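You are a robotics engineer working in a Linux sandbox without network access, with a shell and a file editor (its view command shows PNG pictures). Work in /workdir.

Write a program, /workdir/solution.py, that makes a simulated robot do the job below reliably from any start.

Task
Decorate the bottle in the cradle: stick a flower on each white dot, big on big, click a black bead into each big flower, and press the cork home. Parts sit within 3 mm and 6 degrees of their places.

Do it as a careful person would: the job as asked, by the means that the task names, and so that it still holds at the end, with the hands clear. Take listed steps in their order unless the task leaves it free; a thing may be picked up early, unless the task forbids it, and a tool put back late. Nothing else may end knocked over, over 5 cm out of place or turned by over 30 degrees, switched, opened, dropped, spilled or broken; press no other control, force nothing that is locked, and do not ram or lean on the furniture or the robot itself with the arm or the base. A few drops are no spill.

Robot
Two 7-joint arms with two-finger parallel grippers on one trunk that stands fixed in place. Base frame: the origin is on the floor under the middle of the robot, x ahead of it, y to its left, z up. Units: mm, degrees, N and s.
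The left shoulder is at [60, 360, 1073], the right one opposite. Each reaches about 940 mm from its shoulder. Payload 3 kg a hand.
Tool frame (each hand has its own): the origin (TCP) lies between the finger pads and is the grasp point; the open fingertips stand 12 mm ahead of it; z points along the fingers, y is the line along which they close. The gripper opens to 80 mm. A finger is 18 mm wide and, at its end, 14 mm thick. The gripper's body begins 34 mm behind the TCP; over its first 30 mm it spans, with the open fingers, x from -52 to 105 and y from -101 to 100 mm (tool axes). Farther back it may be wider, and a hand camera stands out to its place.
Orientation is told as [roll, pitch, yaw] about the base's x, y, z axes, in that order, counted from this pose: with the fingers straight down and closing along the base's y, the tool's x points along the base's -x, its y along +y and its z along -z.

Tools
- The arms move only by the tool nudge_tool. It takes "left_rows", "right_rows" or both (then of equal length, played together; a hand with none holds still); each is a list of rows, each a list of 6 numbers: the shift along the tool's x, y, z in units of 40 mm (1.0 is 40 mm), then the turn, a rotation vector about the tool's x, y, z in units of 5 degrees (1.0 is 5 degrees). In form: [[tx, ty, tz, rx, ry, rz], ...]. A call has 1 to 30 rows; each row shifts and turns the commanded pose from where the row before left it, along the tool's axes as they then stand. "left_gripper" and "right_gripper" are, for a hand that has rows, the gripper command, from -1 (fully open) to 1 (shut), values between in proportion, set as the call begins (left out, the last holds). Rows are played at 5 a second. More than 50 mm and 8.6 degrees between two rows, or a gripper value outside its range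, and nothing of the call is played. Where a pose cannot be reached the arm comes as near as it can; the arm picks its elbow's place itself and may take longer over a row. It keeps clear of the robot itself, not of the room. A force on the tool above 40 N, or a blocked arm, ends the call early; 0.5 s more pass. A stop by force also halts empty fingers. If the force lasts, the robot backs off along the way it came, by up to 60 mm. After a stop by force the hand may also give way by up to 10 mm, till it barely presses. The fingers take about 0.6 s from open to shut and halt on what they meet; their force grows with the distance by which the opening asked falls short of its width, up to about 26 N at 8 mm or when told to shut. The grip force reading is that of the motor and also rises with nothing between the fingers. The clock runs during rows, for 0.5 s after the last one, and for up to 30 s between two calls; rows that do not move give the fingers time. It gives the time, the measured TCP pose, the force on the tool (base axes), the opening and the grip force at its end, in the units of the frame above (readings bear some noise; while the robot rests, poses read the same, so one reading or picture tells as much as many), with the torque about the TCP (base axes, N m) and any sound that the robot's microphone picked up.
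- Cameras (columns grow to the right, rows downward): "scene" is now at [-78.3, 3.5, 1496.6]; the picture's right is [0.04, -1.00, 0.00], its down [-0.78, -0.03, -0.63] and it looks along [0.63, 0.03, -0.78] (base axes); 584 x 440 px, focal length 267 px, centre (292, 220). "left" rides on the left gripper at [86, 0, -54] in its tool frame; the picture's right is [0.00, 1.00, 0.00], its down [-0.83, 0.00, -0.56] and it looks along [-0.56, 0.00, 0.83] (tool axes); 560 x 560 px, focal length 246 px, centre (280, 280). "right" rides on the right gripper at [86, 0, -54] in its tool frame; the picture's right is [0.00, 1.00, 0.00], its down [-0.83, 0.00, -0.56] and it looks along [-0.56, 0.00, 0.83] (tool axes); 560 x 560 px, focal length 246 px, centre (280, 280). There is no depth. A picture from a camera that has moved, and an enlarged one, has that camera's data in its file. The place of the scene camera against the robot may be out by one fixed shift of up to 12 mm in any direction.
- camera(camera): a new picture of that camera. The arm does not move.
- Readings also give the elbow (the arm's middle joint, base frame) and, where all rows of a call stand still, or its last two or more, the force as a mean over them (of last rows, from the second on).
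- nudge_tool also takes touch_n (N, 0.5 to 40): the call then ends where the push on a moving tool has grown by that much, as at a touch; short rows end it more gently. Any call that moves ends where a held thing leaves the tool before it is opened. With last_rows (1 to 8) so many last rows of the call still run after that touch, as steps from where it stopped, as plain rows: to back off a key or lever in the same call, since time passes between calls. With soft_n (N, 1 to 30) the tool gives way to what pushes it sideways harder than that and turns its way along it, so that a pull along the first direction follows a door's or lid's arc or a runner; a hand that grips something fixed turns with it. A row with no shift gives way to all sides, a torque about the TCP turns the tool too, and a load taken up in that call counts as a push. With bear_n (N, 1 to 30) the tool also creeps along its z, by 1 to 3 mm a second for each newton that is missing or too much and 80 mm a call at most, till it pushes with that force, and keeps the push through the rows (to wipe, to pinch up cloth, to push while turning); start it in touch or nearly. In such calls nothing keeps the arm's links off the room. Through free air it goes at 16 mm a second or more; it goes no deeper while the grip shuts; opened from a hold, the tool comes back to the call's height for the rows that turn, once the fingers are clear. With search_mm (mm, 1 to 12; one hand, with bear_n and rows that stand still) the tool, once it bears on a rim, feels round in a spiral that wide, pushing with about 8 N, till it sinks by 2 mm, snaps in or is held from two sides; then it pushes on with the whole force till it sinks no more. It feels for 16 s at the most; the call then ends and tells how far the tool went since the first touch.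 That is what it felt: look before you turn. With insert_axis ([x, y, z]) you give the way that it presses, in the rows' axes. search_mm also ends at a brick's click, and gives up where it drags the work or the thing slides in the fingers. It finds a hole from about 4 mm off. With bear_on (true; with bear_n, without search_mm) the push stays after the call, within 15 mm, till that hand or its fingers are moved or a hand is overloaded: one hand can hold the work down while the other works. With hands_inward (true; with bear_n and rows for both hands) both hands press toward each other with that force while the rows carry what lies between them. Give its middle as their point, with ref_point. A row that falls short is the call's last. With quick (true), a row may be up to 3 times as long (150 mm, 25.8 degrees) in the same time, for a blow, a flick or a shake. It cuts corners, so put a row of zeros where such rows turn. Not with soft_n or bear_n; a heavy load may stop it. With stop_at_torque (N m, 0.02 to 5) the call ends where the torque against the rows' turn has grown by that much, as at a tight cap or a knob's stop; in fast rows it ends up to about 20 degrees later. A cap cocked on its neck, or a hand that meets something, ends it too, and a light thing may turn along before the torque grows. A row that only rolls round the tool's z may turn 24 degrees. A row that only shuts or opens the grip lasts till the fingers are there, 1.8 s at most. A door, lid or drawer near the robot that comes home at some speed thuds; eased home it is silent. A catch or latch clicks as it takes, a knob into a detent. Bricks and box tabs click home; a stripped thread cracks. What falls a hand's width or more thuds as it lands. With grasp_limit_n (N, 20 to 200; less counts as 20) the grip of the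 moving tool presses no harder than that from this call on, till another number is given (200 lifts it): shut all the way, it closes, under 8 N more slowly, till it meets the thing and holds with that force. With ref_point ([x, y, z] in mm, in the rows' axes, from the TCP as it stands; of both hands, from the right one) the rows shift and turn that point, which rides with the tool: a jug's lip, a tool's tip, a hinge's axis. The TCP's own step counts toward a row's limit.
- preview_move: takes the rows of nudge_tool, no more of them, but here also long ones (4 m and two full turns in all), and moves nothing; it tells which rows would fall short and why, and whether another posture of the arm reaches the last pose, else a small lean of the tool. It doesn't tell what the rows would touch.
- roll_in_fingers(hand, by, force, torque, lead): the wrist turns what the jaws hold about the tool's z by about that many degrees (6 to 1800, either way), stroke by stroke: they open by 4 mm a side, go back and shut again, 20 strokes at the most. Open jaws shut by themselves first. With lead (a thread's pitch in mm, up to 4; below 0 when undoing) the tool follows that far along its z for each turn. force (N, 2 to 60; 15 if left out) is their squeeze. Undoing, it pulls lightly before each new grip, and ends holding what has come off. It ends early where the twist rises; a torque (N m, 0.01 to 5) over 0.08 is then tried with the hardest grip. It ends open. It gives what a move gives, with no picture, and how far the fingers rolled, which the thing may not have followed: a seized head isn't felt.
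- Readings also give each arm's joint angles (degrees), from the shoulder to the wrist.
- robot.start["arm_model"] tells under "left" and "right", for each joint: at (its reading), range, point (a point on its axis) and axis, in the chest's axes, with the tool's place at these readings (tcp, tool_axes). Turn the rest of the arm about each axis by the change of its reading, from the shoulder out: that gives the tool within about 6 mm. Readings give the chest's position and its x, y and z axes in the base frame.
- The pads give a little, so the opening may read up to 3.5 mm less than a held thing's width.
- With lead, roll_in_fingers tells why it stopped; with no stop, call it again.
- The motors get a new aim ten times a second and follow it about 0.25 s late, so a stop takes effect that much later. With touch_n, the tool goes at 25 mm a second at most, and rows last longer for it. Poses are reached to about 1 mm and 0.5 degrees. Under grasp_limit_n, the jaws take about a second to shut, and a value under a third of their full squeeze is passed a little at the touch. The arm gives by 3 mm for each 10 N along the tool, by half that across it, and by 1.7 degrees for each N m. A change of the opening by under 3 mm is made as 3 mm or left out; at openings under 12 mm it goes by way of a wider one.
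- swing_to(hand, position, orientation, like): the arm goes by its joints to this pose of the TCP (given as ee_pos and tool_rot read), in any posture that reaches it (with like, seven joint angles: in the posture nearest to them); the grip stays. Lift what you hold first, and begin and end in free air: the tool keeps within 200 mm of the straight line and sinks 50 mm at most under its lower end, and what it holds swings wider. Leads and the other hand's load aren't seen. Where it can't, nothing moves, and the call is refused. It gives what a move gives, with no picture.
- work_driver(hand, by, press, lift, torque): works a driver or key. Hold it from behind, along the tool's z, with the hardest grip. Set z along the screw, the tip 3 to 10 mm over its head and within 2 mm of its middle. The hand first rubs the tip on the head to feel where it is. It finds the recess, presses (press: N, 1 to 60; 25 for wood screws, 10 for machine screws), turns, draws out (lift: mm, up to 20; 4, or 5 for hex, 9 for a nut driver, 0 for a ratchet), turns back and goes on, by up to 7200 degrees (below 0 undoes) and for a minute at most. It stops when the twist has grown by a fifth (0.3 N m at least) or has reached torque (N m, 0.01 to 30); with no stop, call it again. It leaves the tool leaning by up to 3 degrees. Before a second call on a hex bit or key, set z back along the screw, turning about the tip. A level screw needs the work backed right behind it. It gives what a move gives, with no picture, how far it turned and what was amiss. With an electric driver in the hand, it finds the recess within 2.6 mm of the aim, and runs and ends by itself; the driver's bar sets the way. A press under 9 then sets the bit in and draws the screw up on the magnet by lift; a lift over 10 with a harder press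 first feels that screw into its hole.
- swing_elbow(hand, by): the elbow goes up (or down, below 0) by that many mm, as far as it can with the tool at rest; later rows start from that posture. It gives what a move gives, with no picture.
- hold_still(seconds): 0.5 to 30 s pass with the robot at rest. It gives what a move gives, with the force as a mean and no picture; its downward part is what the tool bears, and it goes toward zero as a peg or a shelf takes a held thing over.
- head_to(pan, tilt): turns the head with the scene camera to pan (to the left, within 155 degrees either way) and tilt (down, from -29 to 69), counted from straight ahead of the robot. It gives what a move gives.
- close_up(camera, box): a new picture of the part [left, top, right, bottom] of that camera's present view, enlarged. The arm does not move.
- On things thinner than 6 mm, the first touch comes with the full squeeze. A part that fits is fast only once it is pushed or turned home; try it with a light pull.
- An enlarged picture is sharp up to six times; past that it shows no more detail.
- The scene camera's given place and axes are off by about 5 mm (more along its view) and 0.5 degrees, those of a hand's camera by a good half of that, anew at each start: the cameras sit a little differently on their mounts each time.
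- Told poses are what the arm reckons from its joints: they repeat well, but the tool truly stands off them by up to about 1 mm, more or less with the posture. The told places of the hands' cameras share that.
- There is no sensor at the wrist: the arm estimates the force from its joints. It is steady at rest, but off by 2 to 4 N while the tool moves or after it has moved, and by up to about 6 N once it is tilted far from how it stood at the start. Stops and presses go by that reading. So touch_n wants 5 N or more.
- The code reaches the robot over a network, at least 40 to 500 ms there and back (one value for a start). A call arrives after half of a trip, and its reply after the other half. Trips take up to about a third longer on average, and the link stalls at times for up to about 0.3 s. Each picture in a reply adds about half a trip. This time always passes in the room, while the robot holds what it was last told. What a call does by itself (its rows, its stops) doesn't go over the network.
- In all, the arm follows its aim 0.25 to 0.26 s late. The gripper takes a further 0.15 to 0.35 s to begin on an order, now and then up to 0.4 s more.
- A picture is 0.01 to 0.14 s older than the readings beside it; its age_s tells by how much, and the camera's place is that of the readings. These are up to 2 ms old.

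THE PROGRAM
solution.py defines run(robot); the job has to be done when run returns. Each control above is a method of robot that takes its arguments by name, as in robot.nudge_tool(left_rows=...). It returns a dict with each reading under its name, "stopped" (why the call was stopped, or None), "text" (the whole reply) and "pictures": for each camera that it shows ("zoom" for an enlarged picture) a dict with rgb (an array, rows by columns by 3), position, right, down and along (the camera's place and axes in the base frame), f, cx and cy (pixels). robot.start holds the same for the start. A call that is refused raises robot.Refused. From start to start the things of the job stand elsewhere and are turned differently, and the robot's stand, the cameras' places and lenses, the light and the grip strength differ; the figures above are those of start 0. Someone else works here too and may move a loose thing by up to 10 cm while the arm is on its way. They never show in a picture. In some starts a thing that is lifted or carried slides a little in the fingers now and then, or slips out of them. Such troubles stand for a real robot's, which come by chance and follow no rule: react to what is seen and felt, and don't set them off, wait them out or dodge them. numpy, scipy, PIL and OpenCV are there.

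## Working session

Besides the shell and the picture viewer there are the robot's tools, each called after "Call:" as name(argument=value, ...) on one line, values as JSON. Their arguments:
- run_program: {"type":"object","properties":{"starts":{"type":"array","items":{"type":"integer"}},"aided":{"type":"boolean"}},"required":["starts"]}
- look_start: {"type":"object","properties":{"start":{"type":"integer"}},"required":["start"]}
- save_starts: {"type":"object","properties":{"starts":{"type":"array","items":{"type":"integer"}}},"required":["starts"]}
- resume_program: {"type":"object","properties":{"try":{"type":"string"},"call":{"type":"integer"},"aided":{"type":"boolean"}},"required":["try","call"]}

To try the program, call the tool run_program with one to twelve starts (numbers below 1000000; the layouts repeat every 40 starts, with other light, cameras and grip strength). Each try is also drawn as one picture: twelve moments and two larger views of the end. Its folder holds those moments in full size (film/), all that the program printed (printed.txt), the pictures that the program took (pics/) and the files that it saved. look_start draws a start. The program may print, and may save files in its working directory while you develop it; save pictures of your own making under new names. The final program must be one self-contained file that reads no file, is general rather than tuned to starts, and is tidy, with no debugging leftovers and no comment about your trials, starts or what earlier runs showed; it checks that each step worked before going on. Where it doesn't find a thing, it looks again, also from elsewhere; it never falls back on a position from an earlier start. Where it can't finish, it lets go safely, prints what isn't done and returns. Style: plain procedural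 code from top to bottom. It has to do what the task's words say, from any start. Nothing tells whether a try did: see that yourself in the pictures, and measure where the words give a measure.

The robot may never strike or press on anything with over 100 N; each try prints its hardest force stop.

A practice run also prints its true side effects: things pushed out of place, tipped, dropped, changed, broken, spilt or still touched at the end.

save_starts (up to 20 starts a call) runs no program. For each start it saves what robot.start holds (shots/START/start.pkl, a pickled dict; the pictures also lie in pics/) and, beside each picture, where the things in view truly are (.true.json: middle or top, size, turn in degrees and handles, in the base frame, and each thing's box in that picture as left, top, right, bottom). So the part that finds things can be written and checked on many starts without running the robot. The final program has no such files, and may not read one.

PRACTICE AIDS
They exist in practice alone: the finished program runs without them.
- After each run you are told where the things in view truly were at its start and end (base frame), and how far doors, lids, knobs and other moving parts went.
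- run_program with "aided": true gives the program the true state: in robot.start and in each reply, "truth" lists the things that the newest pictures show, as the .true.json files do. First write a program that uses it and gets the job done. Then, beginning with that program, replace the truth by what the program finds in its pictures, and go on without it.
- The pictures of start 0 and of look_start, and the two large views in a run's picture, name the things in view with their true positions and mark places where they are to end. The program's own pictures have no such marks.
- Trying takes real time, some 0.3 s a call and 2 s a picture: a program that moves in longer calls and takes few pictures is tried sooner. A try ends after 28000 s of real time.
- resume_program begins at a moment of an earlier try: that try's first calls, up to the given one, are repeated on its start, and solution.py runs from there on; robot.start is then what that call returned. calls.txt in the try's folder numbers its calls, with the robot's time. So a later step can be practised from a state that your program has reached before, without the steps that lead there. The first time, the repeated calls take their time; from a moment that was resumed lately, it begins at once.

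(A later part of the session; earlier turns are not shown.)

```bash
cd /workdir; cat src/a_head.py src/b_motion.py
```

```text
"""Decorate the bottle in the cradle: flowers on the dots, beads in the big flowers, cork home.

Units are mm, degrees, N and s. A tool pose is [x, y, z, roll, pitch, yaw] in the base frame,
with the yaw counted on past half a turn, as the wrist winds up. The bench frame has its origin
in the middle of the bottle, u from the neck to the bottom, v to the back of the table, z up.
"""
import cv2
import numpy as np
from scipy.linalg import block_diag
from scipy.optimize import least_squares
from scipy.spatial.transform import Rotation

HANDS = ("left", "right")
UP = np.array([0.0, 0.0, 1.0])
STILL = [0.0] * 6
FINGERS_DOWN = np.diag([-1.0, 1.0, -1.0])
SHOULDERS = {"left": np.array([60, 360, 1073]), "right": np.array([60, -360, 1073])}
PARKED = {"left": [330, 480, 1130, 0, 0, 0], "right": [330, -480, 1130, 0, 0, 0]}

# The hand, in the tool frame.
CAMERA_PLACE = np.array([86.0, 0.0, -54.0])
CAMERA_SIGHT = np.array([-0.562, 0.0, 0.827])
PAD_NOTCHES = np.array([[8.75, 0.0, 3.4], [0.0, 0.0, -5.35]])
PAD_HALF_WIDTH = 9.0
FINGERTIP = 12.0

# The work, in the bench frame. An obstacle is a column: u from, u to, v from, v to, how far
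# it reaches out beyond that, and its top.
BOTTLE_TOP = 22.0
BOARD_TOP = -22.0
TABLE_TOP = -31.0
MOUTH = -102.5
TABLE = [-2000, 2000, -2000, 2000, 0, TABLE_TOP]
BOARD = [-272, 328, -150, 90, 0, BOARD_TOP]
SHEET = [155, 305, -105, 45, 0, BOARD_TOP + 1.5]
RACK = [-242, -112, -120, -90, 0, -14]
BOTTLE = [[-25, 73, -22, 22, 30, 15], [-25, 75, -22, 22, 24, BOTTLE_TOP],
          [-92, -55, -19, 19, 0, 19], [MOUTH, -92, -14, 14, 0, 15]]
CRADLE = [-18, 82, -65, 65, 0, -6]
END_STOP = [103, 118, -40, 40, 0, 2]
GROUND = [TABLE, BOARD, SHEET, RACK, CRADLE, END_STOP] + BOTTLE
CORK_REST = [-236, -203, -16, 25, 0, -17]
CLUTTER = [[100, 460, 140, 900, 0, 135], [-400, 900, 225, 900, 0, 45], [-345, -95, 285, 900, 0, 280],
           [570, 900, 90, 900, 0, 100], [-900, -380, 120, 900, 0, 230]]
FIXTURES = GROUND + [CORK_REST] + CLUTTER
WORK_AREA = [[-310, 530, -178, 130, 0, 0], [-310, 100, 130, 190, 0, 0]]

FAMILY = {"big": "flower", "small": "flower", "bead": "bead", "cork": "cork"}
NAMES = {"big": "big flower", "small": "small flower", "bead": "bead", "cork": "cork"}
# How far below its origin a part bears on its seat, and how far short of it the grip may leave it.
SHOULDER = {"big": 4.5, "small": 4.5, "bead": 3.9, "cork": 9.5}
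MAY_STOP_SHORT = {"big": 0.1, "small": 0.1, "bead": 3.2, "cork": 6.0}
# Half the length and half the width of the patch where a pad touches a part.
CONTACT = {"big": (3.3, 5), "small": (3.3, 3.2), "bead": (3.3, 1.5), "cork": (7, 4)}
SURE = 1.3

state = {}


class Trouble(Exception):
    """A step did not work out."""


# ---------------------------------------------------------------- geometry

def unit(vector):
    return vector / np.linalg.norm(vector, axis=-1, keepdims=True)


def turn(rotation_vector):
    """Rotation matrix of a rotation vector in degrees."""
    return Rotation.from_rotvec(rotation_vector, degrees=True).as_matrix()


def angle_between(a, b):
    return np.degrees(np.arccos(np.clip(unit(a) @ unit(b), -1, 1)))


def cheapest(costs, count):
    """The places of the lowest costs, leaving out the infinite ones."""
    return [k for k in np.argsort(costs)[:count] if np.isfinite(costs[k])]


def axes_of(poses):
    """Tool axes, as columns, of one pose or of a list of poses."""
    angles = np.asarray(poses, float)[..., 3:]
    return Rotation.from_euler("xyz", angles, degrees=True).as_matrix() @ FINGERS_DOWN


def angles_of(axes):
    """Roll, pitch and yaw of tool axes."""
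    turned = axes @ FINGERS_DOWN
    return np.degrees(np.stack([np.arctan2(turned[..., 2, 1], turned[..., 2, 2]),
                                -np.arcsin(turned[..., 2, 0].clip(-1, 1)),
                                np.arctan2(turned[..., 1, 0], turned[..., 0, 0])], -1))


def pose_with(point, in_tool, roll, pitch, yaw):
    """The pose with these angles that brings a point of the tool frame to a point in the room."""
    pose = np.array([0, 0, 0, roll, pitch, yaw], float)
    pose[:3] = point - axes_of(pose) @ in_tool
    return pose


def shifted(pose, shift):
    return np.asarray(pose, float) + np.r_[shift, 0, 0, 0]


def to_bench(points):
    return (points - state["bench"]["centre"]) @ state["bench"]["axes"]


def from_bench(points):
    return np.asarray(points, float) @ state["bench"]["axes"].T + state["bench"]["centre"]


def path_through(poses, step, swing):
    """Poses along straight legs, at most `step` mm and `swing` degrees apart."""
    path = [np.asarray(poses[0], float)]
    for goal in poses[1:]:
        leg = goal - path[-1]
        count = np.ceil(max(np.linalg.norm(leg[:3]) / step, np.linalg.norm(leg[3:]) / swing))
        path += list(np.linspace(path[-1], goal, int(count) + 1)[1:])


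# ---------------------------------------------------------------- reach and clearance

def arm_chain(hand, joints):
    """Joint points, joint axes, TCP and tool axes for rows of joint angles."""
    start = state["robot"].start
    model = start["arm_model"][hand]
    axes = np.tile(np.array(start["chest axes"]).T, (len(joints), 1, 1))
    origin = np.tile(start["chest position"], (len(joints), 1))
    points, lines = [], []
    for k, (point, axis) in enumerate(zip(model["point"], model["axis"])):
        points.append(axes @ point + origin)
        lines.append(axes @ axis)
        axes = axes @ turn(np.outer(joints[:, k] - model["at"][k], axis))
        origin = points[-1] - axes @ point
    tool_axes = Rotation.from_matrix(np.array(model["tool_axes"]).T).as_matrix()
    return np.stack(points, 1), np.stack(lines, 1), axes @ model["tcp"] + origin, axes @ tool_axes


def strain(hand, poses):
    """How awkward each pose is for the arm: near 0 when easy, infinite when out of reach."""
    start = state["robot"].start
    model = start["arm_model"][hand]
    low, high = np.array(model["range"]).T
    low[3] = 38
    middle, half = (low + high) / 2, (high - low) / 2
    first = np.r_[start[hand + "_ee_pos"], start[hand + "_tool_rot"]]
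    joints = np.tile(model["at"], (len(poses), 1))
    for share in np.r_[np.linspace(0.05, 1, 20), np.ones(12)]:
        aim = first + share * (poses - first)
        points, lines, tcp, axes = arm_chain(hand, joints)
        twist = Rotation.from_matrix(axes_of(aim) @ axes.transpose(0, 2, 1)).as_rotvec()
        error = np.c_[(aim[:, :3] - tcp) / 300, twist]
        slopes = np.concatenate([np.cross(lines, tcp[:, None] - points) / 300, lines], 2)
        inverse = slopes @ np.linalg.inv(slopes.transpose(0, 2, 1) @ slopes + 1e-3 * np.eye(6))
        relax = -0.25 * ((joints - middle) / half) ** 9
        error_left = error - np.einsum("njk,nj->nk", slopes, relax)
        change = np.degrees(relax + np.einsum("njk,nk->nj", inverse, error_left))
        joints = np.clip(joints + np.clip(change, -25, 25), low, high)
    slack = np.minimum(joints - low, high - joints).min(1)
    wrist = to_bench(points[:, 4])[:, None]
    fine = (np.abs(error).max(1) < 0.01) & (slack > 6) & (gap_to(wrist, FIXTURES)[:, 0] > 70)
    return np.where(fine, 12 / slack.clip(1), np.inf)


def block(xs, ys, zs, radius):
    """Balls (x, y, z, radius) on a grid."""
    return np.stack(np.meshgrid(xs, ys, zs, [radius]), -1).reshape(-1, 4)


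def fingertips(opening):
    """The ends of the fingers as balls without a radius, in the tool frame."""
    across = np.outer([-1, 1], opening / 2 + np.array([0, 7, 14])).ravel()
    return block(np.linspace(-1, 1, 5) * PAD_HALF_WIDTH, across, [FINGERTIP, 4, -4], 0)


def hand_balls(opening):
    """The hand as balls in the tool frame."""
    roots = np.outer([-1, 1], opening / 2 + np.array([8, 21])).ravel()
    across = np.linspace(-96, 96, 17)
    return np.vstack([
        fingertips(opening),
        block([-6, 6], roots, [-20, -29], 8),
        block([-13, 0, 13], across, [-41], 11),
        block([-22, 22], across, [-56, -74, -92], 14),
        block([-47, -35], [-14, 0, 14], [-53, -69, -85], 13),
        block([95], [0], [-68], 26),
        block([50, 70], [0], [-80], 19),
        block([0], [0], [-135, -175, -215], 60),
        block([50], [50], [-135], 38)])


def gap_beside(points, column):
    """Level distance from points of the bench frame to a column, below 0 within it."""
    u0, u1, v0, v1, beyond, _ = column
    u = np.maximum(u0 - points[..., 0], points[..., 0] - u1)
    v = np.maximum(v0 - points[..., 1], points[..., 1] - v1)
    return np.hypot(u.clip(0), v.clip(0)) + np.maximum(u, v).clip(max=0) - beyond


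def gap_to(points, columns):
    """Distance from points of the bench frame to the nearest column, below 0 inside one."""
    nearest = np.full(points.shape[:-1], np.inf)
    for column in columns:
        beside, above = gap_beside(points, column), points[..., 2] - column[5]
        gap = np.hypot(beside.clip(0), above.clip(0)) + np.maximum(beside, above).clip(max=0)
        nearest = np.minimum(nearest, gap)
    return nearest


def ground_under(points, columns, margin=0):
    """The highest top of the columns that lie under points of the bench frame."""
    return np.max([np.where(gap_beside(points, column) <= margin, column[5], -np.inf)
                   for column in columns], 0)


def screened(points, eye):
    """Which points the bottle, its cradle or the board hide from an eye."""
    sights = unit(eye - points)[..., None, :] * np.array([3, 7, 12, 18, 25, 33, 45, 60])[:, None]
    return gap_to(to_bench(points[..., None, :] + sights), GROUND[1:]).min(-1) < -1.2


def carried(poses, points):
    """Points of the tool frame in the room, for each pose."""
    poses = np.asarray(poses)
    return points @ np.swapaxes(axes_of(poses), -1, -2) + poses[..., None, :3]


def clearance(poses, opening, columns):
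    """The least gap between the hand and the columns, for each pose."""
    balls = hand_balls(opening)
    return (gap_to(to_bench(carried(poses, balls[:, :3])), columns) - balls[:, 3]).min(1)


def fitted():
    """The parts that are in their seats."""
    return [seat["part"] for seat in state["seats"] if seat["part"]]


def obstacles(but=None):
    """The fixtures and a round column for every known part, but for the one named."""
    columns = list(FIXTURES)
    for part in state["loose"] + fitted():
        if part is not but and part["sure"] > SURE:
            points = to_bench(points_of(part))
            u, v, _ = (points.min(0) + points.max(0)) / 2
            columns.append([u, u, v, v, np.hypot(*(points[:, :2] - [u, v]).T).max(), points[:, 2].max()])
    return columns


# ---------------------------------------------------------------- moving

def note(reply, hand=None, yaw_near=0.0):
    """Keep the readings of a reply."""
    for side in HANDS:
        arm = state[side]
        pose = np.r_[reply[side + "_ee_pos"], reply[side + "_tool_rot"]]
        near = yaw_near if side == hand else arm["pose"][5]
        pose[5] += 360 * round((near - pose[5]) / 360)
        arm["pose"] = pose
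        arm["opening"] = reply[side + "_opening"]
        arm["force"] = np.array(reply[side + "_wrist_force"])
    state["snapped"] |= "snap" in str(reply.get("heard"))


def rows_along(path):
    axes = axes_of(path)
    shifts = np.einsum("nji,nj->ni", axes[:-1], np.diff(path[:, :3], axis=0))
    turns = Rotation.from_matrix(axes[:-1].transpose(0, 2, 1) @ axes[1:]).as_rotvec(degrees=True)
    return np.c_[shifts / 40, turns / 5].tolist()


def play(hand, rows, yaw_near=None, opening=None, **options):
    """One call of nudge_tool. Tells why it stopped early, or None."""
    if opening is not None:
        options[hand + "_gripper"] = float(np.clip(1 - opening / 40, -1, 1))
    reply = state["robot"].nudge_tool(**{hand + "_rows": rows}, **options)
    note(reply, hand, state[hand]["pose"][5] if yaw_near is None else yaw_near)
    heard(reply)  # DEV
    return reply["stopped"]


def go(hand, poses, step=40, **options):
    """Move through the poses along straight legs. Tells why it stopped early, or None."""
    path = path_through([state[hand]["pose"]] + list(poses), step, 8)
    for first in range(0, len(path) - 1, 28):
        piece = path[first:first + 29]
        piece[0] = state[hand]["pose"] if first == 0 else piece[0]
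        rest = [STILL] * 2 if first + 29 >= len(path) else []
        stopped = play(hand, rows_along(piece) + rest, piece[:, 5].mean(), **options)
        if stopped:
            return stopped
    return None


def set_opening(hand, opening):
    play(hand, [STILL] * 4, opening=opening)


def in_reach(hand, poses):
    """Ask the robot whether it can follow these legs from where it stands."""
    path = path_through([state[hand]["pose"]] + list(poses), 150, 25)
    if len(path) > 31:
        path = path_through([state[hand]["pose"]] + list(poses), 400, 60)
    try:
        reply = state["robot"].preview_move(**{hand + "_rows": rows_along(path)})
    except state["robot"].Refused:
        return False
    WHY.append(' '.join(reply["text"].split())[:260])  # DEV
    return "every row is in reach" in reply["text"]


def route(hand, goal, opening, drawn_in):
    """Legs to a pose, as low over the obstacles as is safe, or None.

    On the way the hand is drawn in toward its shoulder by so many mm, where it turns freely;
    a hand that holds a part stays over the table.
    """
    start, columns = state[hand]["pose"], obstacles()
    ends = clearance(np.array([start, goal]), opening, columns).min()
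    for level in (-100, 20, 55, 80, 110, 150, 210, 280):
        legs = [shifted(pose, UP * max(0, from_bench(UP * level)[2] - pose[2]))
                for pose in (start, goal)]
        if drawn_in:
            ways = [shifted(pose, drawn_in * unit((SHOULDERS[hand] - pose[:3]) * [1, 1, 0]))
                    for pose in legs]
            if state[hand]["held"]:
                ways = [np.r_[from_bench(np.maximum(to_bench(way[:3]), [-260, -135, -99])), way[3:]]
                        for way in ways]
            legs[1:1] = ways
        if clearance(path_through(legs, 12, 6), opening, columns).min() > 14:
            whole = path_through([start] + legs + [goal], 12, 6)
            if clearance(whole, opening, columns).min() > min(ends, 3) - 1:
                return legs + [goal]
    return None


def move(hand, poses, **options):
    """Move through the poses, where nothing should stop the hand."""
    stopped = go(hand, poses, **options)
    if stopped:
        raise Trouble(f"the {hand} arm was stopped: {stopped}")


def travel(hand, goal, opening=None, then=()):
    """Go to a pose over the obstacles, if it and the poses after it can be reached."""
    arm = state[hand]
    for drawn_in in (0, 90, 200, -100):
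        legs = route(hand, goal, max(arm["opening"], opening or 0), drawn_in)
        WHY[:] = ['no route']  # DEV
        if legs and in_reach(hand, legs + list(then)):
            move(hand, legs, opening=opening)
            if np.abs(goal - arm["pose"]).max() > 1.5:
                move(hand, [goal])
            if np.abs(goal - arm["pose"]).max() >= 3: print('    x missed', (goal - arm["pose"]).round(1))  # DEV
            return np.abs(goal - arm["pose"]).max() < 3
        print('    x', hand, drawn_in, arm["pose"].round().astype(int), goal.round().astype(int), WHY[-1])  # DEV
    return False


def effort(hand, poses):
    """A cost for the way from where the hand stands to each pose."""
    change = poses - state[hand]["pose"]
    return np.linalg.norm(change[:, :3], axis=1) / 600 + np.linalg.norm(change[:, 3:], axis=1) / 200


def park(hand):
    """Take the hand up and back to its own side, out of the other one's way."""
    goal = np.array(PARKED[hand], float)
    for _ in range(3):
        pose = state[hand]["pose"]
        if np.abs(goal - pose).max() < 10:
            return
        raised = shifted(pose, UP * np.clip(980 - pose[2], 0, 120))
        inward = np.r_[450, pose[1], max(raised[2], 1050), 0, 0, pose[5] / 2]
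        ways = [[raised, inward, goal], [raised, goal], [inward, goal], [goal]]
        way = next((way for way in ways if in_reach(hand, way)), ways[0])
        go(hand, way)
    if np.abs(goal - state[hand]["pose"]).max() > 10:
        raise Trouble(f"the {hand} arm did not get out of the way")


def other_hand(hand):
    return HANDS[1 - HANDS.index(hand)]


def follow(bottle):
    """Carry the seats and the parts in them along to where the bottle now lies."""
    old, state["bottle"] = state["bottle"], bottle
    change = bottle["axes"] @ old["axes"].T
    for thing in state["seats"] + fitted():
        thing["centre"] = bottle["centre"] + change @ (thing["centre"] - old["centre"])
        thing["axes"] = change @ thing["axes"]


def make_room_for(hand):
    """Park the other hand, and go by this one's own measure of the bench."""
    park(other_hand(hand))
    state["busy"] = hand
    own = state[hand].get("bench", state["bench"])
    follow(dict(state["bottle"], centre=state["bottle"]["centre"] + own["centre"] - state["bench"]["centre"]))
    state["bench"] = own
```

```bash
cd /workdir; cat src/h_plan.py src/i_act.py
```

```text
# ---------------------------------------------------------------- planning

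def in_hand(part, pose):
    """A part of the room in the frame of the tool."""
    axes = axes_of(pose)
    return dict(part, centre=(part["centre"] - pose[:3]) @ axes, axes=axes.T @ part["axes"])


def in_room(held, pose):
    axes = axes_of(pose)
    return dict(held, centre=pose[:3] + axes @ held["centre"], axes=axes @ held["axes"])


def width_of(held):
    return np.ptp(points_of(held)[:, 1])


def shortfall(kind, centres, axes):
    """How far short of its seat a held part must stay to keep the fingertips off the work."""
    corners = block([-PAD_HALF_WIDTH, PAD_HALF_WIDTH], [0], [FINGERTIP, -6], 0)[:, :3]
    ahead = (centres * axes).sum(-1) - (axes @ corners.T).min(-1)
    return np.maximum(0, ahead - SHOULDER[kind] + 0.7)


def wound(poses):
    """The poses at each winding of the wrist, and for each the row that it came from."""
    poses = np.c_[poses[:, :5], (poses[:, 5] + 180) % 360 - 180]
    every = np.vstack([poses + [0, 0, 0, 0, 0, turns * 360] for turns in (0, -1, 1)])
    keep = np.abs(every[:, 5]) < 275
    return every[keep], np.tile(np.arange(len(poses)), 3)[keep]


def pose_costs(hand, poses, openings, columns):
    """What speaks against each pose: nearness of obstacles, strain, and the way there."""
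    costs = np.full(len(poses), np.inf)
    for opening in np.unique(openings):
        rows = np.flatnonzero(np.broadcast_to(openings, len(poses)) == opening)
        rows = rows[clearance(poses[rows], opening, columns) > 0.2]
        if len(rows):
            gaps = clearance(poses[rows] + np.r_[4 * UP, 0, 0, 0], opening, columns)
            costs[rows] = 3 * np.exp(-gaps / 2)
    free = np.isfinite(costs)
    if free.any():
        costs[free] += strain(hand, poses[free]) + effort(hand, poses[free]) / 4
    return costs


def grips(hand, part, to_fit):
    """Poses in which the fingers would hold the part, with an opening and a cost for each.

    A grip `to_fit` has to be square to the part and to leave its lower end free.
    """
    kind, axis = part["kind"], part["axes"][:, 2]
    across = part["axes"][:, 0] if abs(axis[2]) > 0.98 else np.cross(UP, axis)
    first = np.degrees(np.arctan2(across[1], across[0])) - 90
    rolls = (0, -10, 10, -20, 20, -30, 30) if kind == "cork" else (0,)
    angles = np.array([[0, 0, 0, roll, pitch, first + yaw] for roll in rolls
                       for pitch in range(-35, 51, 5) for yaw in range(0, 360, 9)])
    skew = np.degrees(np.arcsin(np.abs(axes_of(angles)[:, :, 1] @ axis).clip(0, 1)))
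    keep = skew < (10 if to_fit else 91 if kind == "bead" else 35)
    angles, skew = angles[keep], skew[keep]
    axes = axes_of(angles)
    spans = np.einsum("pi,ni->np", points_of(part) - part["centre"], axes[:, :, 1])
    widths = np.ptp(spans, axis=1)
    openings = np.ceil(widths / 2) * 2 + 5
    middles = part["centre"] + axes[:, :, 1] * (spans.max(1) + spans.min(1))[:, None] / 2
    forward = unit(np.cross(axes[:, :, 1], UP))
    columns = [column for column in obstacles(part) if gap_beside(to_bench(part["centre"]), column) < 60]
    tips = np.array([np.vstack([fingertips(opening), fingertips(width - 1)])[:, :3]
                     for opening, width in zip(openings, widths)]) @ axes.transpose(0, 2, 1)
    lying = np.einsum("nij,i->nj", axes, axis)
    patch = block(*[size * np.array([-1, 0, 1]) for size in CONTACT[kind]], [0], 0)[:, :2]
    patch = (patch[:, :1] * lying[:, None, ::2]
             + patch[:, 1:] * unit(lying[:, None, 2::-2] * [1, -1] + 1e-9))
    best, poses = np.full(len(angles), np.inf), angles.copy()
    for offset in np.arange(-7.5, 8, 1.5):
        places = middles - axes[:, :, 2] * (2 if kind == "cork" else 5) + forward * offset
        points = to_bench(places[:, None] + tips)
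        least = (ground_under(points, columns, 1.2) + 0.7 - points[..., 2]).max(1).clip(0)
        for lift in (0, 0.7, 1.5, 2.5):
            lifted = places + np.outer(least + lift, UP)
            centres = np.einsum("nij,ni->nj", axes, part["centre"] - lifted)
            touches = centres[:, None, ::2] + patch
            margins = np.minimum(PAD_HALF_WIDTH - np.abs(touches[..., 0]), FINGERTIP - touches[..., 1])
            hold = np.clip(margins / 3 + 0.5, 0, 1).mean(1)
            short = shortfall(kind, centres, lying) * to_fit
            costs = 6 * (1 - hold) + 0.02 * np.abs(centres[:, 0]) + 0.6 * short + 0.05 * lift
            costs[(hold < 0.4) | (short > MAY_STOP_SHORT[kind] - 0.05)] = np.inf
            poses[costs < best, :3] = lifted[costs < best]
            best = np.minimum(best, costs)
    best += np.minimum(skew, 25) / 6 + np.abs(angles[:, 3]) / 15 + np.abs(angles[:, 4]) / 60
    if FAMILY[kind] == "flower":
        best += 1.5 * (widths - widths.min()) / (0.045 * widths.min())
    poses, rows = wound(poses[np.isfinite(best)])
    best, openings = best[np.isfinite(best)][rows], openings[np.isfinite(best)][rows]
    for side, pose in state["tried"]:
        best += (side == hand) * (0.7 + 2 * (np.abs(poses - pose).max(1) < 25))
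    return poses, openings, best + pose_costs(hand, poses, openings, obstacles(part))


def poses_about(centre, axis, point, pointing):
    """Poses, all round an axis of the room, that lay a point and a line of the tool on it."""
    first = Rotation.align_vectors([axis], [pointing])[0].as_matrix()
    axes = turn(np.outer(np.arange(0, 360, 6), axis)) @ first
    poses = np.c_[centre - axes @ point, angles_of(axes)]
    return wound(poses[(np.abs(poses[:, 3]) < 45) & (np.abs(poses[:, 4]) < 83)])[0]


def seatings(hand, held, seat, but=None, slack=0.8):
    """Poses in which the held part would sit in its seat, with a cost for each."""
    kind, pointing = held["kind"], unit(held["axes"][:, 2] * [1, 0, 1])
    short = shortfall(kind, held["centre"], pointing)
    outward = seat["axes"][:, 2]
    poses = poses_about(seat["centre"] + outward * (SHOULDER[kind] + short), outward, held["centre"], pointing)
    costs = pose_costs(hand, poses + np.r_[slack * outward, 0, 0, 0], width_of(held) + 4, obstacles(but))
    return poses, costs + np.abs(poses[:, 3]) / 15


def layings(hand, held, but=None):
    """Poses that would lay the held part on a free spot of the board, ready for a better grip."""
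    columns = [column for column in obstacles(but) if column not in (TABLE, BOARD, SHEET)]
    spots = block(np.arange(-180, 281, 20), np.arange(-100, 41, 20), [BOARD_TOP], 0)[:, :3]
    room = np.min([gap_beside(spots, column) for column in columns], 0)
    room = np.minimum(room, 25 + np.abs(gap_beside(spots, SHEET)))
    handy = np.abs(np.linalg.norm(from_bench(spots) - SHOULDERS[hand], axis=1) - 680)
    shared = np.max([np.linalg.norm(from_bench(spots) - place, axis=1) for place in SHOULDERS.values()], 0)
    spot = spots[np.argmax(6 * room.clip(max=50) - handy / 2 - (shared - 780).clip(0))]
    spot = from_bench([spot[0], spot[1], ground_under(spot, GROUND)])
    poses = np.array([pose_with(spot, held["centre"], 0, pitch, yaw)
                      for pitch in range(-35, 51, 5) for yaw in range(-260, 261, 20)])
    bottoms = carried(poses, points_of(held))[..., 2].min(1)
    lowest = np.minimum(bottoms, carried(poses, fingertips(30)[:, :3])[..., 2].min(1))
    poses[:, 2] += spot[2] + 0.8 - lowest
    axes = axes_of(poses) @ held["axes"][:, 2]
    tilts = angle_between(axes, UP)
    if FAMILY[held["kind"]] == "flower":
        costs = np.where(tilts < 35, tilts / 15, 6 + np.abs(tilts - 88) / 8)
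    else:
        way = from_bench([-1, 0, 0]) - from_bench([0, 0, 0]) if held["kind"] == "cork" else SHOULDERS[hand] - spot
        costs = np.abs(tilts - 90) / 10 + angle_between(axes * [1, 1, 0] + 1e-9, way * [1, 1, 0]) / 40
    costs += (bottoms - lowest) / 3
    rows = cheapest(costs, 150)
    return poses[rows], costs[rows] + pose_costs(hand, poses[rows], width_of(held) + 8, obstacles(but))


def touchings(hand, point, direction, columns):
    """Poses in which the shut fingertips would bear on a point, best first, each with its tip."""
    found = []
    for lean in (0, -15, 15, -30, 30, 45, 60, 75, -60, -75):
        pointing = turn([0, lean, 0]) @ UP
        tip = np.array([PAD_HALF_WIDTH * np.sign(lean), 0, FINGERTIP])
        poses = poses_about(point - direction, direction, tip, pointing)
        if len(poses):
            costs = pose_costs(hand, poses, 0, columns) + abs(lean) / 30 + np.abs(poses[:, 3]) / 15
            found += [(cost, pose, tip) for cost, pose in zip(costs, poses)]
    return [found[k][1:] for k in cheapest([way[0] for way in found], 15)]


def plans(part, seat):
    """Ways to pick a part up, best first: to fit it in a seat or, with none, to lay it down anew."""
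    found = []
    for hand in seat["hands"] if seat else state["hands"]:
        poses, openings, costs = grips(hand, part, seat is not None)
        onward = {}
        for k in cheapest(costs, 300):
            if len(found) > 5 and costs[k] > sorted(plan["cost"] for plan in found)[5]:
                break
            held = in_hand(part, poses[k])
            lean = round(np.degrees(np.arctan2(*held["axes"][::2, 2])) / 5)
            if lean not in onward:
                ends = seatings(hand, held, seat, part) if seat else layings(hand, held, part)
                onward[lean] = ends[1].min(initial=np.inf)
            if np.isfinite(onward[lean]):
                found.append({"hand": hand, "pose": poses[k], "opening": openings[k],
                              "cost": costs[k] + onward[lean]})
    return sorted(found, key=lambda plan: plan["cost"])


# ---------------------------------------------------------------- handling

def creep(hand, pose, touch):
    """Move slowly to a pose. Tells whether something was touched on the way."""
    stopped = go(hand, [pose], step=1.5, touch_n=touch)
    if stopped and "as much as was asked" not in stopped:
        raise Trouble(f"the {hand} arm was stopped: {stopped}")
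    return bool(stopped)


def rise(hand, height=25):
    """Lift the hand straight up."""
    move(hand, [shifted(state[hand]["pose"], UP * height)], step=12)


def let_go(hand):
    """Open the fingers a little, leave the part where it is, and lift the hand off it."""
    arm = state[hand]
    arm["held"] = None
    set_opening(hand, arm["opening"] + 7)
    rise(hand)


def check_grip(hand):
    held = state[hand]["held"]
    if state[hand]["opening"] < 0.6 * np.ptp(np.vstack(SHAPES[held["kind"]]), axis=0).min() + 2:
        state[hand]["held"] = None
        raise Trouble(f"the {NAMES[held['kind']]} is not between the fingers")


def pick(part, plan):
    """Take a part as planned. Tells whether the hand could get there."""
    hand, pose = plan["hand"], plan["pose"]
    make_room_for(hand)
    if not travel(hand, shifted(pose, UP * 30), plan["opening"] + 8, [pose]):
        return False
    seen = fit_part(part, [close_up(hand, part["centre"], 32)], (3, 3, 0.5, 1, 1, 3))
    log('hover', seen)  # DEV
    forget(part)
    state["tried"].append((hand, pose))
    if not seen["shown"]:
        seen = part
    elif seen["match"] < 0.55 * part["match"]:
        raise Trouble(f"the {NAMES[part['kind']]} is no longer where it was")
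    pose = shifted(pose, seen["centre"] - part["centre"])
    move(hand, [shifted(pose, UP * 14)], opening=plan["opening"])
    move(hand, [shifted(pose, UP * 6)], step=4)
    if creep(hand, pose, 7) and state[hand]["pose"][2] > pose[2] + 2:
        raise Trouble(f"the fingers did not get round the {NAMES[part['kind']]}")
    held = in_hand(seen, state[hand]["pose"])
    print('   at grip', (state[hand]["pose"] - pose).round(1))  # DEV
    play(hand, [STILL] * 6, opening=0)
    state[hand]["held"] = dict(held, centre=held["centre"] * [1, 0, 1])
    check_grip(hand)
    rise(hand)
    check_grip(hand)
    return True


def lay_down(hand):
    """Lay the held part on a free spot of the board."""
    make_room_for(hand)
    held = state[hand]["held"]
    poses, costs = layings(hand, held)
    for k in cheapest(costs, 12):
        if travel(hand, shifted(poses[k], UP * 20), then=[poses[k]]):
            check_grip(hand)
            move(hand, [shifted(poses[k], UP * 6)], step=5)
            creep(hand, poses[k], 6)
            laid = in_room(held, state[hand]["pose"])
            let_go(hand)
            state["loose"].append({"kind": held["kind"], "centre": laid["centre"], "axes": laid["axes"], "sure": 2})
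            return state["loose"][-1]
    raise Trouble(f"there is no way to lay the {NAMES[held['kind']]} down")


def fetch(seat):
    """Get a part into a grip from which it fits a seat, laying it down anew where needed."""
    kind, near = seat["kind"], seat["centre"]
    for _ in range(6):
        part = find(kind, near)
        state["last seen"] = part["centre"]
        for plan in plans(part, seat)[:6]:
            log('plan', part, plan)  # DEV
            if pick(part, plan):
                return plan["hand"]
        for plan in plans(part, None)[:8]:
            log('stage', part, plan)  # DEV
            if pick(part, plan):
                near = state["last seen"] = lay_down(plan["hand"])["centre"]
                break
        else:
            raise Trouble(f"the {NAMES[kind]} cannot be gripped where it lies")
    raise Trouble(f"the {NAMES[kind]} would not lie well for a grip")


def held_as_seen(held, view):
    """How a view shows the held part to sit between the pads, which keep it square to them."""
    tool, closing = axes_of(view["pose"]), np.array([0, 1, 0])
    pointing = unit(held["axes"][:, 2] * [1, 0, 1])
    square = Rotation.align_vectors([pointing], [held["axes"][:, 2]])[0].as_matrix() @ held["axes"]
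    sight = unit(held["centre"] * [1, 0, 1] - CAMERA_PLACE)
    axes = block_diag(*[tool @ np.c_[np.cross(closing, line), closing, line] for line in (sight, pointing)])
    spins = [0] if held["kind"] in HEADS else [0, -20, 20]
    fits = []
    for slide, tip, spin, _ in block([0, -2.5, 2.5], [0, -15, 15], spins, 0):
        guess = dict(held, centre=held["centre"] + slide * np.cross(closing, sight), gripped=True,
                     axes=turn(closing * tip) @ turn(pointing * spin) @ square)
        fits.append(fit_part(in_room(guess, view["pose"]), [view], (2, 0.3, 0.08, 0.3, 3, 10), axes,
                             (2, 1.6, 1.2, 0.8, 0.6)))
    best = max(fits, key=lambda fit: fit["match"] - 0.004 * angle_between(fit["axes"][:, 2], tool @ pointing))
    return dict(best, gripped=False)


def look_at_held(hand):
    """Measure again how the held part sits between the pads."""
    arm = state[hand]
    check_grip(hand)
    held = arm["held"]
    view = close_up(hand, in_room(held, arm["pose"])["centre"], 4 + 0.8 * np.ptp(points_of(held), axis=0).max())
    dump('held', view, held=held)  # DEV
    seen = held_as_seen(held, view)
    log('held', seen, was=held, now=in_hand(seen, arm["pose"]))  # DEV
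    if seen["match"] < 0.45:
        raise Trouble(f"the {NAMES[held['kind']]} does not sit well in the fingers")
    arm["held"] = in_hand(seen, arm["pose"])


def seated(hand, seat, like):
    """The pose, nearest in its angles to a given one, that has the held part in its seat."""
    held, outward = state[hand]["held"], seat["axes"][:, 2]
    pointing = unit(held["axes"][:, 2] * [1, 0, 1])
    tool = axes_of(like)
    tool = Rotation.align_vectors([outward], [tool @ pointing])[0].as_matrix() @ tool
    angles = angles_of(tool)
    angles[2] += 360 * round((like[5] - angles[2]) / 360)
    height = SHOULDER[held["kind"]] + shortfall(held["kind"], held["centre"], pointing)
    return pose_with(seat["centre"] + outward * height, held["centre"], *angles)


def bring(hand, seat):
    """Carry the held part to where the camera sees it and its seat. Gives the seated pose."""
    poses, costs = seatings(hand, state[hand]["held"], seat, slack=2)
    outward = seat["axes"][:, 2]
    for k in cheapest(costs, 15):
        over = shifted(poses[k], outward * 22)
        aside = np.cross(axes_of(over)[:, 1], UP) * (22 + 0.4 * max(0, over[4] - 30))
        hover = shifted(over, aside if outward[2] > 0.5 else 10 * outward + 6 * UP)
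        if travel(hand, hover, then=[over, poses[k]]):
            look_at_held(hand)
            return poses[k]
    raise Trouble(f"the {hand} hand cannot bring the {NAMES[seat['kind']]} to its place")


def bear(hand, direction, force, travel_limit):
    """Move along a line, step by step, till the hand pushes with a force or something snaps.

    The hand gives way to side forces.
    """
    arm = state[hand]
    axes, start, snapped = axes_of(arm["pose"]), arm["pose"][:3], state["snapped"]
    for _ in range(25):
        felt = arm["force"] - arm["idle force"]
        missing = force + felt @ direction
        print('     push %.1f' % ((arm["pose"][:3] - start) @ direction), arm["pose"][:3].round(1), felt.round(1), state['snapped'])  # DEV
        if abs(missing) < 2 or abs((arm["pose"][:3] - start) @ direction) > travel_limit:
            return
        last = state["snapped"] and not snapped
        sideways = felt - direction * (felt @ direction)
        step = direction * np.clip(missing / 2.8, -4, 3) + np.clip(sideways / 12, -0.6, 0.6)
        if play(hand, [[*(step @ axes / 80), 0, 0, 0]] * 2 + [STILL] * 2) or last:
            return


def press(hand, point, direction, force, seconds, but=None):
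    """Press on a point with the shut fingertips. Gives how far past the point they came."""
    arm = state[hand]
    for pose, tip in touchings(hand, point, direction, obstacles(but)):
        if travel(hand, shifted(pose, -14 * direction), 0, [pose]):
            move(hand, [shifted(pose, -5 * direction)], step=3)
            arm["idle force"] = arm["force"]
            print('   press pose', pose.round(1))  # DEV
            if not creep(hand, shifted(pose, 9 * direction), 6):
                raise Trouble("the fingertips met nothing to press on")
            bear(hand, direction, force, 25)
            note(state["robot"].hold_still(seconds=seconds))
            reached = arm["pose"][:3]
            move(hand, [shifted(arm["pose"], -14 * direction)], step=4)
            move(hand, [shifted(pose, -14 * direction)], step=8)
            return (reached + axes_of(pose) @ tip - point) @ direction
    raise Trouble(f"the {hand} hand cannot reach the place to press")


def brace(hand):
    """Stand the shut fingers just behind the end stop of the cradle, so the board cannot slide."""
    along = state["bench"]["axes"][:, 0]
    for pose, _ in touchings(hand, from_bench([END_STOP[1] + 2, 0, -10]), -along, obstacles()):
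        if travel(hand, shifted(pose, 8 * along), 0, [pose]):
            print('   brace', pose.round())  # DEV
            creep(hand, pose, 6)
            return
    raise Trouble(f"the {hand} hand cannot reach the end stop of the cradle")
```

```bash
cd /workdir; cat src/j_job.py dev/tools.py dev/full.py
```

```text
# ---------------------------------------------------------------- the steps of the job

def set_flower(seat):
    """Lay a flower on the middle of its dot."""
    hand = fetch(seat)
    arm = state[hand]
    pose = bring(hand, seat)
    view = close_up(hand, seat["centre"], 20)
    dot, radius, seen = find_circle(view, smooth_colours(view)[0], seat["centre"], seat["radius"], 4)
    print('   dot', (dot - seat["centre"]).round(1), round(radius, 1), round(seen, 2))  # DEV
    if seen < 0.5 or abs(radius - seat["radius"]) > 1:
        raise Trouble("the dot is not where it was")
    pose = seated(hand, dict(seat, centre=dot), pose)
    aim = dot + UP * SHOULDER[seat["kind"]]
    for _ in range(3):
        move(hand, [shifted(pose, UP * 20), shifted(pose, UP * 9)], step=8)
        move(hand, [shifted(pose, UP * 4)], step=3)
        creep(hand, shifted(pose, -4 * UP), 6)
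        check_grip(hand)
        flower = in_room(arm["held"], arm["pose"])
        flower["centre"][2] = aim[2]
        view = close_up(hand, aim, 20)
        dump('contact', view, part=flower, aim=aim)  # DEV
        flower = fit_part(flower, [view], (2, 2, 0.1, 1, 1, 5))
        miss = (flower["centre"] - aim) * [1, 1, 0]
        log('contact', flower, off=(arm["pose"] - pose).round(1), miss=miss.round(1))  # DEV
        if np.linalg.norm(miss) < 1.2:
            break
        pose = shifted(pose, (arm["pose"][:3] - pose[:3]) * [1, 1, 0] - miss)
        rise(hand, 8)
    let_go(hand)
    flower = fit_part(flower, [close_up(hand, aim, 22)], (3, 3, 0.1, 1, 1, 10))
    log('released', flower, miss=(flower["centre"] - aim).round(1))  # DEV
    if flower["match"] < 0.45 or np.linalg.norm(flower["centre"] - aim) > 2.2:
        raise Trouble("the flower did not stay on the middle of its dot")
    seat["part"] = dict(flower, centre=flower["centre"] + seat["centre"] - dot)


def set_bead(seat):
    """Stand a bead in the hole of a big flower."""
    hand = fetch(seat)
    arm = state[hand]
    for _ in range(3):
        pose = bring(hand, seat)
        view = close_up(hand, seat["centre"], 20)
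        flower = fit_part(seat["under"]["part"], [view], (3, 3, 0.1, 0.5, 0.5, 5))
        top = flower["centre"] + UP * SHOULDER["big"]
        hole, radius, seen = find_circle(view, -smooth_colours(view)[1], top, 2.8, 1.2)
        log('hole', flower, off=(hole - top).round(2), r=round(radius, 2), seen=seen)  # DEV
        if seen < 0.6 or abs(radius - 2.8) > 0.7:
            raise Trouble("the hole of the flower is not where it was")
        pose = seated(hand, dict(seat, centre=hole), pose)
        move(hand, [shifted(pose, UP * 22), shifted(pose, UP * 13)], step=8)
        move(hand, [shifted(pose, UP * 7)], step=3)
        touched = creep(hand, pose, 6)
        check_grip(hand)
        height = in_room(arm["held"], arm["pose"])["centre"][2] - SHOULDER["bead"] - hole[2]
        print('   in', touched, (arm["pose"] - pose).round(1), pose.round(), 'height %.1f' % height)  # DEV
        dump('beadin', close_up(hand, hole, 20), held=arm["held"], hole=hole); truth('bead', hole)  # DEV
        if height < 4.6:
            let_go(hand)
            middle = seat["under"]["part"]["centre"] + UP * (SHOULDER["big"] + SHOULDER["bead"] + 1)
            seat["part"] = {"kind": "bead", "centre": middle, "axes": np.eye(3), "sure": 9, "sunk": True}
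            return
        rise(hand, 15)
    raise Trouble("the stem of the bead did not find the hole")


def set_cork(seat):
    """Put the cork into the neck and push it in, while the other hand backs the cradle."""
    hand = fetch(seat)
    arm, outward = state[hand], seat["axes"][:, 2]
    pose = bring(hand, seat)
    close_up(hand, seat["centre"], 30)  # DEV
    brace(other_hand(hand))
    look_at_held(hand)
    pose = seated(hand, seat, pose)
    move(hand, [shifted(pose, outward * 24), shifted(pose, outward * 19)], step=3)
    arm["idle force"] = arm["force"]
    touched = creep(hand, shifted(pose, outward * 7), 10)
    print('   in', touched, ((arm["pose"] - pose)[:3] @ state["bench"]["axes"]).round(1), arm["force"])  # DEV
    close_up(hand, seat["centre"], 40); truth('cork', seat["centre"])  # DEV
    if (arm["pose"] - pose)[:3] @ outward > 11:
        move(hand, [shifted(pose, outward * 24)], step=5)
        raise Trouble("the cork did not find the neck")
    bear(hand, -outward, 30, 30)
    bear(hand, -outward, 4, 15)
    close_up(hand, seat["centre"], 40); truth('cork', seat["centre"]); truth('bottle', seat["centre"])  # DEV
    cork = in_room(arm["held"], arm["pose"])
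    let_go(hand)
    seat["part"] = dict(cork, centre=seat["centre"] + outward * SHOULDER["cork"], sunk=True)
    seat["home"] = state["snapped"]


def press_home(seat):
    """Press a part that is in its seat till it is fast."""
    part, outward = seat["part"], seat["axes"][:, 2]
    hand = state["busy"] if state["busy"] in seat["hands"] else seat["hands"][0]
    make_room_for(hand)
    top = part["centre"] + outward * SHAPES[part["kind"]][0][:, 2].max()
    if part["kind"] == "cork":
        brace(other_hand(hand))
    force, seconds = (20, 3) if FAMILY[part["kind"]] == "flower" else (30, 0.5)
    depth = press(hand, top, -outward, force, seconds, part)
    print('   pressed %.1f' % depth, state["snapped"])  # DEV
    if FAMILY[part["kind"]] == "flower":
        seat["home"] = abs(depth) < 2
    else:
        seat["home"] = state["snapped"]


def check_work():
    """Look at the bottle from above: where it lies now, and which parts are still in place."""
    hand = state["busy"]
    for _ in range(2):
        middle = state["bottle"]["centre"]
        if not face(hand, middle + UP * BOTTLE_TOP, 230):
            raise Trouble("the hand cannot get a view of the bottle")
        view = close_up(hand, middle, 150)
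        fits = [fit_shape(state["bottle"], [outline_of(view, patch)], (50, 50, 0.01))
                for patch in blue_patches(view, 3000)[:2]]
        bottle = min(fits, key=lambda fit: fit["misfit"], default=None)
        if bottle and bottle["misfit"] < 2:
            break
        park(hand)
        rough = find_bottle()
        follow(dict(rough, centre=np.r_[rough["centre"][:2], middle[2]]))
    else:
        raise Trouble("the bottle was lost from sight")
    follow(bottle)
    dump('check', view, bottle=bottle, seats=state["seats"])  # DEV
    print('  check p%d' % NP[0], to_bench(bottle["centre"]).round(1), 'yaw %.1f misfit %.2f' % (np.degrees(np.arctan2(*(state["bench"]["axes"].T @ bottle["axes"])[1::-1, 0])), bottle["misfit"])); truth('bottle', bottle["centre"])  # DEV
    if gap_between(bottle, state["bench"]) > 9:
        for side in state["hands"]:
            height = state[side]["bench"]["centre"][2]
            state[side]["bench"] = dict(bottle, centre=np.r_[bottle["centre"][:2], height])
        state["bench"] = state[hand]["bench"]
    for seat in state["seats"]:
        if seat["part"]:
            seen = fit_part(seat["part"], [view], (3, 3, 0.1, 0.5, 0.5, 5))
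            off = gap_between(seen, seat)
            log(' seat', seen, off=((seen["centre"] - seat["centre"]) @ bottle["axes"]).round(1))  # DEV
            seat["part"] = seen if seen["match"] > 0.3 else None
            if not seat["part"] or (seat["kind"] == "cork" and off > SHOULDER["cork"] + 2.5):
                seat["home"] = False


def free_hands():
    """After a mishap: lay down what a hand still holds, and lift the hands off the work."""
    for hand in sorted(HANDS, key=lambda side: bool(state[side]["held"])):
        arm = state[hand]
        try:
            if arm["held"]:
                state["last seen"] = arm["pose"][:3]
                check_grip(hand)
                rise(hand)
                lay_down(hand)
        except (Trouble, state["robot"].Refused) as trouble:
            print(trouble)
        if arm["held"]:
            creep(hand, shifted(arm["pose"], -UP * 150), 6)
            let_go(hand)
        elif to_bench(arm["pose"][:3])[2] < 60:
            go(hand, [shifted(arm["pose"], UP * 30)], step=10)


def list_seats():
    """The places that take a part, in the order of the job."""
    hands = state["hands"]
    dots = max((state[hand]["dots"] for hand in hands), key=len)
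    middle = np.mean([dot["centre"] for dot in dots], 0)
    flowers = [{"kind": "big" if dot["radius"] > 8.5 else "small", "radius": dot["radius"], "hands": hands,
                "centre": np.r_[dot["centre"][:2], from_bench(UP * BOTTLE_TOP)[2]], "axes": np.eye(3)}
               for dot in dots]
    flowers.sort(key=lambda seat: (seat["kind"], np.linalg.norm(seat["centre"] - middle)))
    beads = [{"kind": "bead", "under": seat, "hands": hands, "axes": np.eye(3),
              "centre": seat["centre"] + UP * 2 * SHOULDER["big"]} for seat in flowers if seat["kind"] == "big"]
    beads.sort(key=lambda seat: -to_bench(seat["centre"])[1])
    mouth = from_bench([MOUTH, 0, 0])
    cork = {"kind": "cork", "hands": [nearest_hand(mouth + 300 * unit(mouth - middle))], "centre": mouth,
            "axes": state["bench"]["axes"] @ turn([0, -90, 0])}
    seats = flowers + beads + [cork]
    for seat in seats:
        seat.update(part=None, home=False, tries=0, tried=[])
    return seats


def prepare(robot):
    """Find the bottle, calibrate the hands' cameras on it, and look over the bench."""
    state.clear()
    state.update(robot=robot, loose=[], seats=[], snapped=False)
    for hand in HANDS:
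        state[hand] = {"pose": np.zeros(6), "mount": np.zeros(9), "held": None}
    note(robot.start)
    for hand in HANDS:
        park(hand)
    state["bench"] = state["bottle"] = find_bottle()
    state["hands"] = [hand for hand in HANDS if calibrate(hand) or calibrate(hand)]
    if not state["hands"]:
        raise Trouble("the bottle could not be measured")
    state["seats"] = list_seats()
    survey([-40], 150, 330)


def next_seat():
    for seat in state["seats"]:
        if not seat["home"] and seat["tries"] < 7 and seat.get("under", {"home": True})["home"]:
            return seat
    return None


def fill(seat):
    """One try at getting a part into a seat and fast there, with a look at the outcome."""
    state["tried"] = seat["tried"]
    seat["tries"] += 1
    state["snapped"] = False
    state["last seen"] = None
    try:
        if not seat["part"]:
            {"flower": set_flower, "bead": set_bead, "cork": set_cork}[FAMILY[seat["kind"]]](seat)
        if not seat["home"]:
            press_home(seat)
    except (Trouble, state["robot"].Refused) as trouble:
        print(f"{NAMES[seat['kind']]}: {trouble}")
        EV.append('%s:%s' % (seat["kind"], str(trouble)[:60]))  # DEV
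        free_hands()
        check_work()
        if state["last seen"] is not None:
            look_over(nearest_hand(state["last seen"]), state["last seen"], 125, 280)
    else:
        free_hands()
        check_work()


import pickle, time
TR=[]; NP=[0]; EV=[]; WHY=[]
TN={'big resin flower':'big','small resin flower':'small','centre bead':'bead','bottle cork':'cork','stem-painted bottle':'bottle','flower project board':'board'}
def spy(robot):
    for name in ('camera','close_up'):
        def f(_g=getattr(robot,name),**k):
            r=_g(**k); NP[0]+=1
            if r.get('truth'): TR[:]=r['truth']
            return r
        setattr(robot,name,f)
def true_near(kind,c):
    T=[t for t in TR if FAMILY.get(TN.get(t['name']),TN.get(t['name']))==FAMILY.get(kind,kind)]
    return min(T,key=lambda t:np.linalg.norm(np.array(t['centre'])-c)) if T else None
def truth(kind,c):
    t=true_near(kind,c)
    if t: print('   TRUE',kind,((np.array(t['centre'])-c)@state['bench']['axes']).round(1),'tilt',t['tilt'],'yaw',t['yaw'])
def log(tag,part,plan=None,was=None,now=None,**k):
    s='  %s p%d %s %s tilt %.0f m %.2f'%(tag,NP[0],part['kind'],to_bench(part['centre']).round().astype(int),tilt_of(part),part.get('match',0))
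    t=true_near(part['kind'],part['centre'])
    if plan:
        s='  %s %s %s op %d cost %.1f c %s'%(tag,plan['hand'],plan['pose'].round().astype(int),plan['opening'],plan['cost'],in_hand(part,plan['pose'])['centre'].round(1))
    elif t: s+=' err %s tt %d'%((part['centre']-part['axes'][:,2]*{'bead':2,'cork':8}.get(part['kind'],0)-t['centre']).round(1),t['tilt'])
    if was: s+=' c %s d %s dang %.1f'%(now['centre'].round(1),(now['centre']-was['centre']).round(1),angle_between(now['axes'][:,2],was['axes'][:,2]))
    print(s,*['%s %s'%kv for kv in k.items()])
def heard(r):
    for line in r['text'].splitlines():
        if line.startswith('heard'): print('   SOUND',line[:100],r.get('heard'))
    if r['stopped'] and 'as much as was asked' not in r['stopped']: print('   STOP',r['stopped'])
def dump(tag,view,**k):
    v={a:b for a,b in view.items() if a not in ('flower','bead','cork','hidden','rgb')}
    v['png']=cv2.imencode('.png',view['rgb'])[1]
    pickle.dump(dict(view=v,white=state[view['camera']]['white'],truth=list(TR),bench=state['bench'],**k),open('d_%03d_%s.pkl'%(NP[0],tag),'wb'))
def final_truth():
    T=[(TN.get(t['name']),t) for t in TR]
    b=[t for n,t in T if n=='bottle']
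    if not b: return
    A=turn(UP*(b[0]['yaw']-90)); c=np.array(b[0]['centre'])
    D=np.array([(-14.3,-21.6),(31.8,-7.5),(-0.3,23.3),(66.6,-25.7),(46.6,27.3),(79.1,8.4)])
    out=[]
    for n,t in T:
        p=(np.array(t['centre'])-c)@A
        if n=='cork': out.append('cork %s t%d y%d'%(p.round(1),t['tilt'],(t['yaw']-b[0]['yaw'])%360))
        elif n in('big','small','bead'): out.append('%s %.1f z%.0f t%d'%(n[:2],np.linalg.norm(D-p[:2],axis=1).min(),p[2],t['tilt']))
    print('FINAL',', '.join(out))
def run(robot):
    spy(robot); t0=time.time()
    prepare(robot)
    print('loose',[(p['kind'],to_bench(p['centre'])[:2].round().tolist()) for p in state['loose'] if p['sure']>SURE])
    while seat := next_seat():
        print('SEAT',seat['kind'],to_bench(seat['centre']).round(),'try',seat['tries'],'t',round(time.time()-t0))
        fill(seat)
    for h in HANDS: park(h)
    print('HOME',''.join(str(int(s['home'])) for s in state['seats']),'tries',[s['tries'] for s in state['seats']],EV)
    final_truth()
    print('real',round(time.time()-t0))
```

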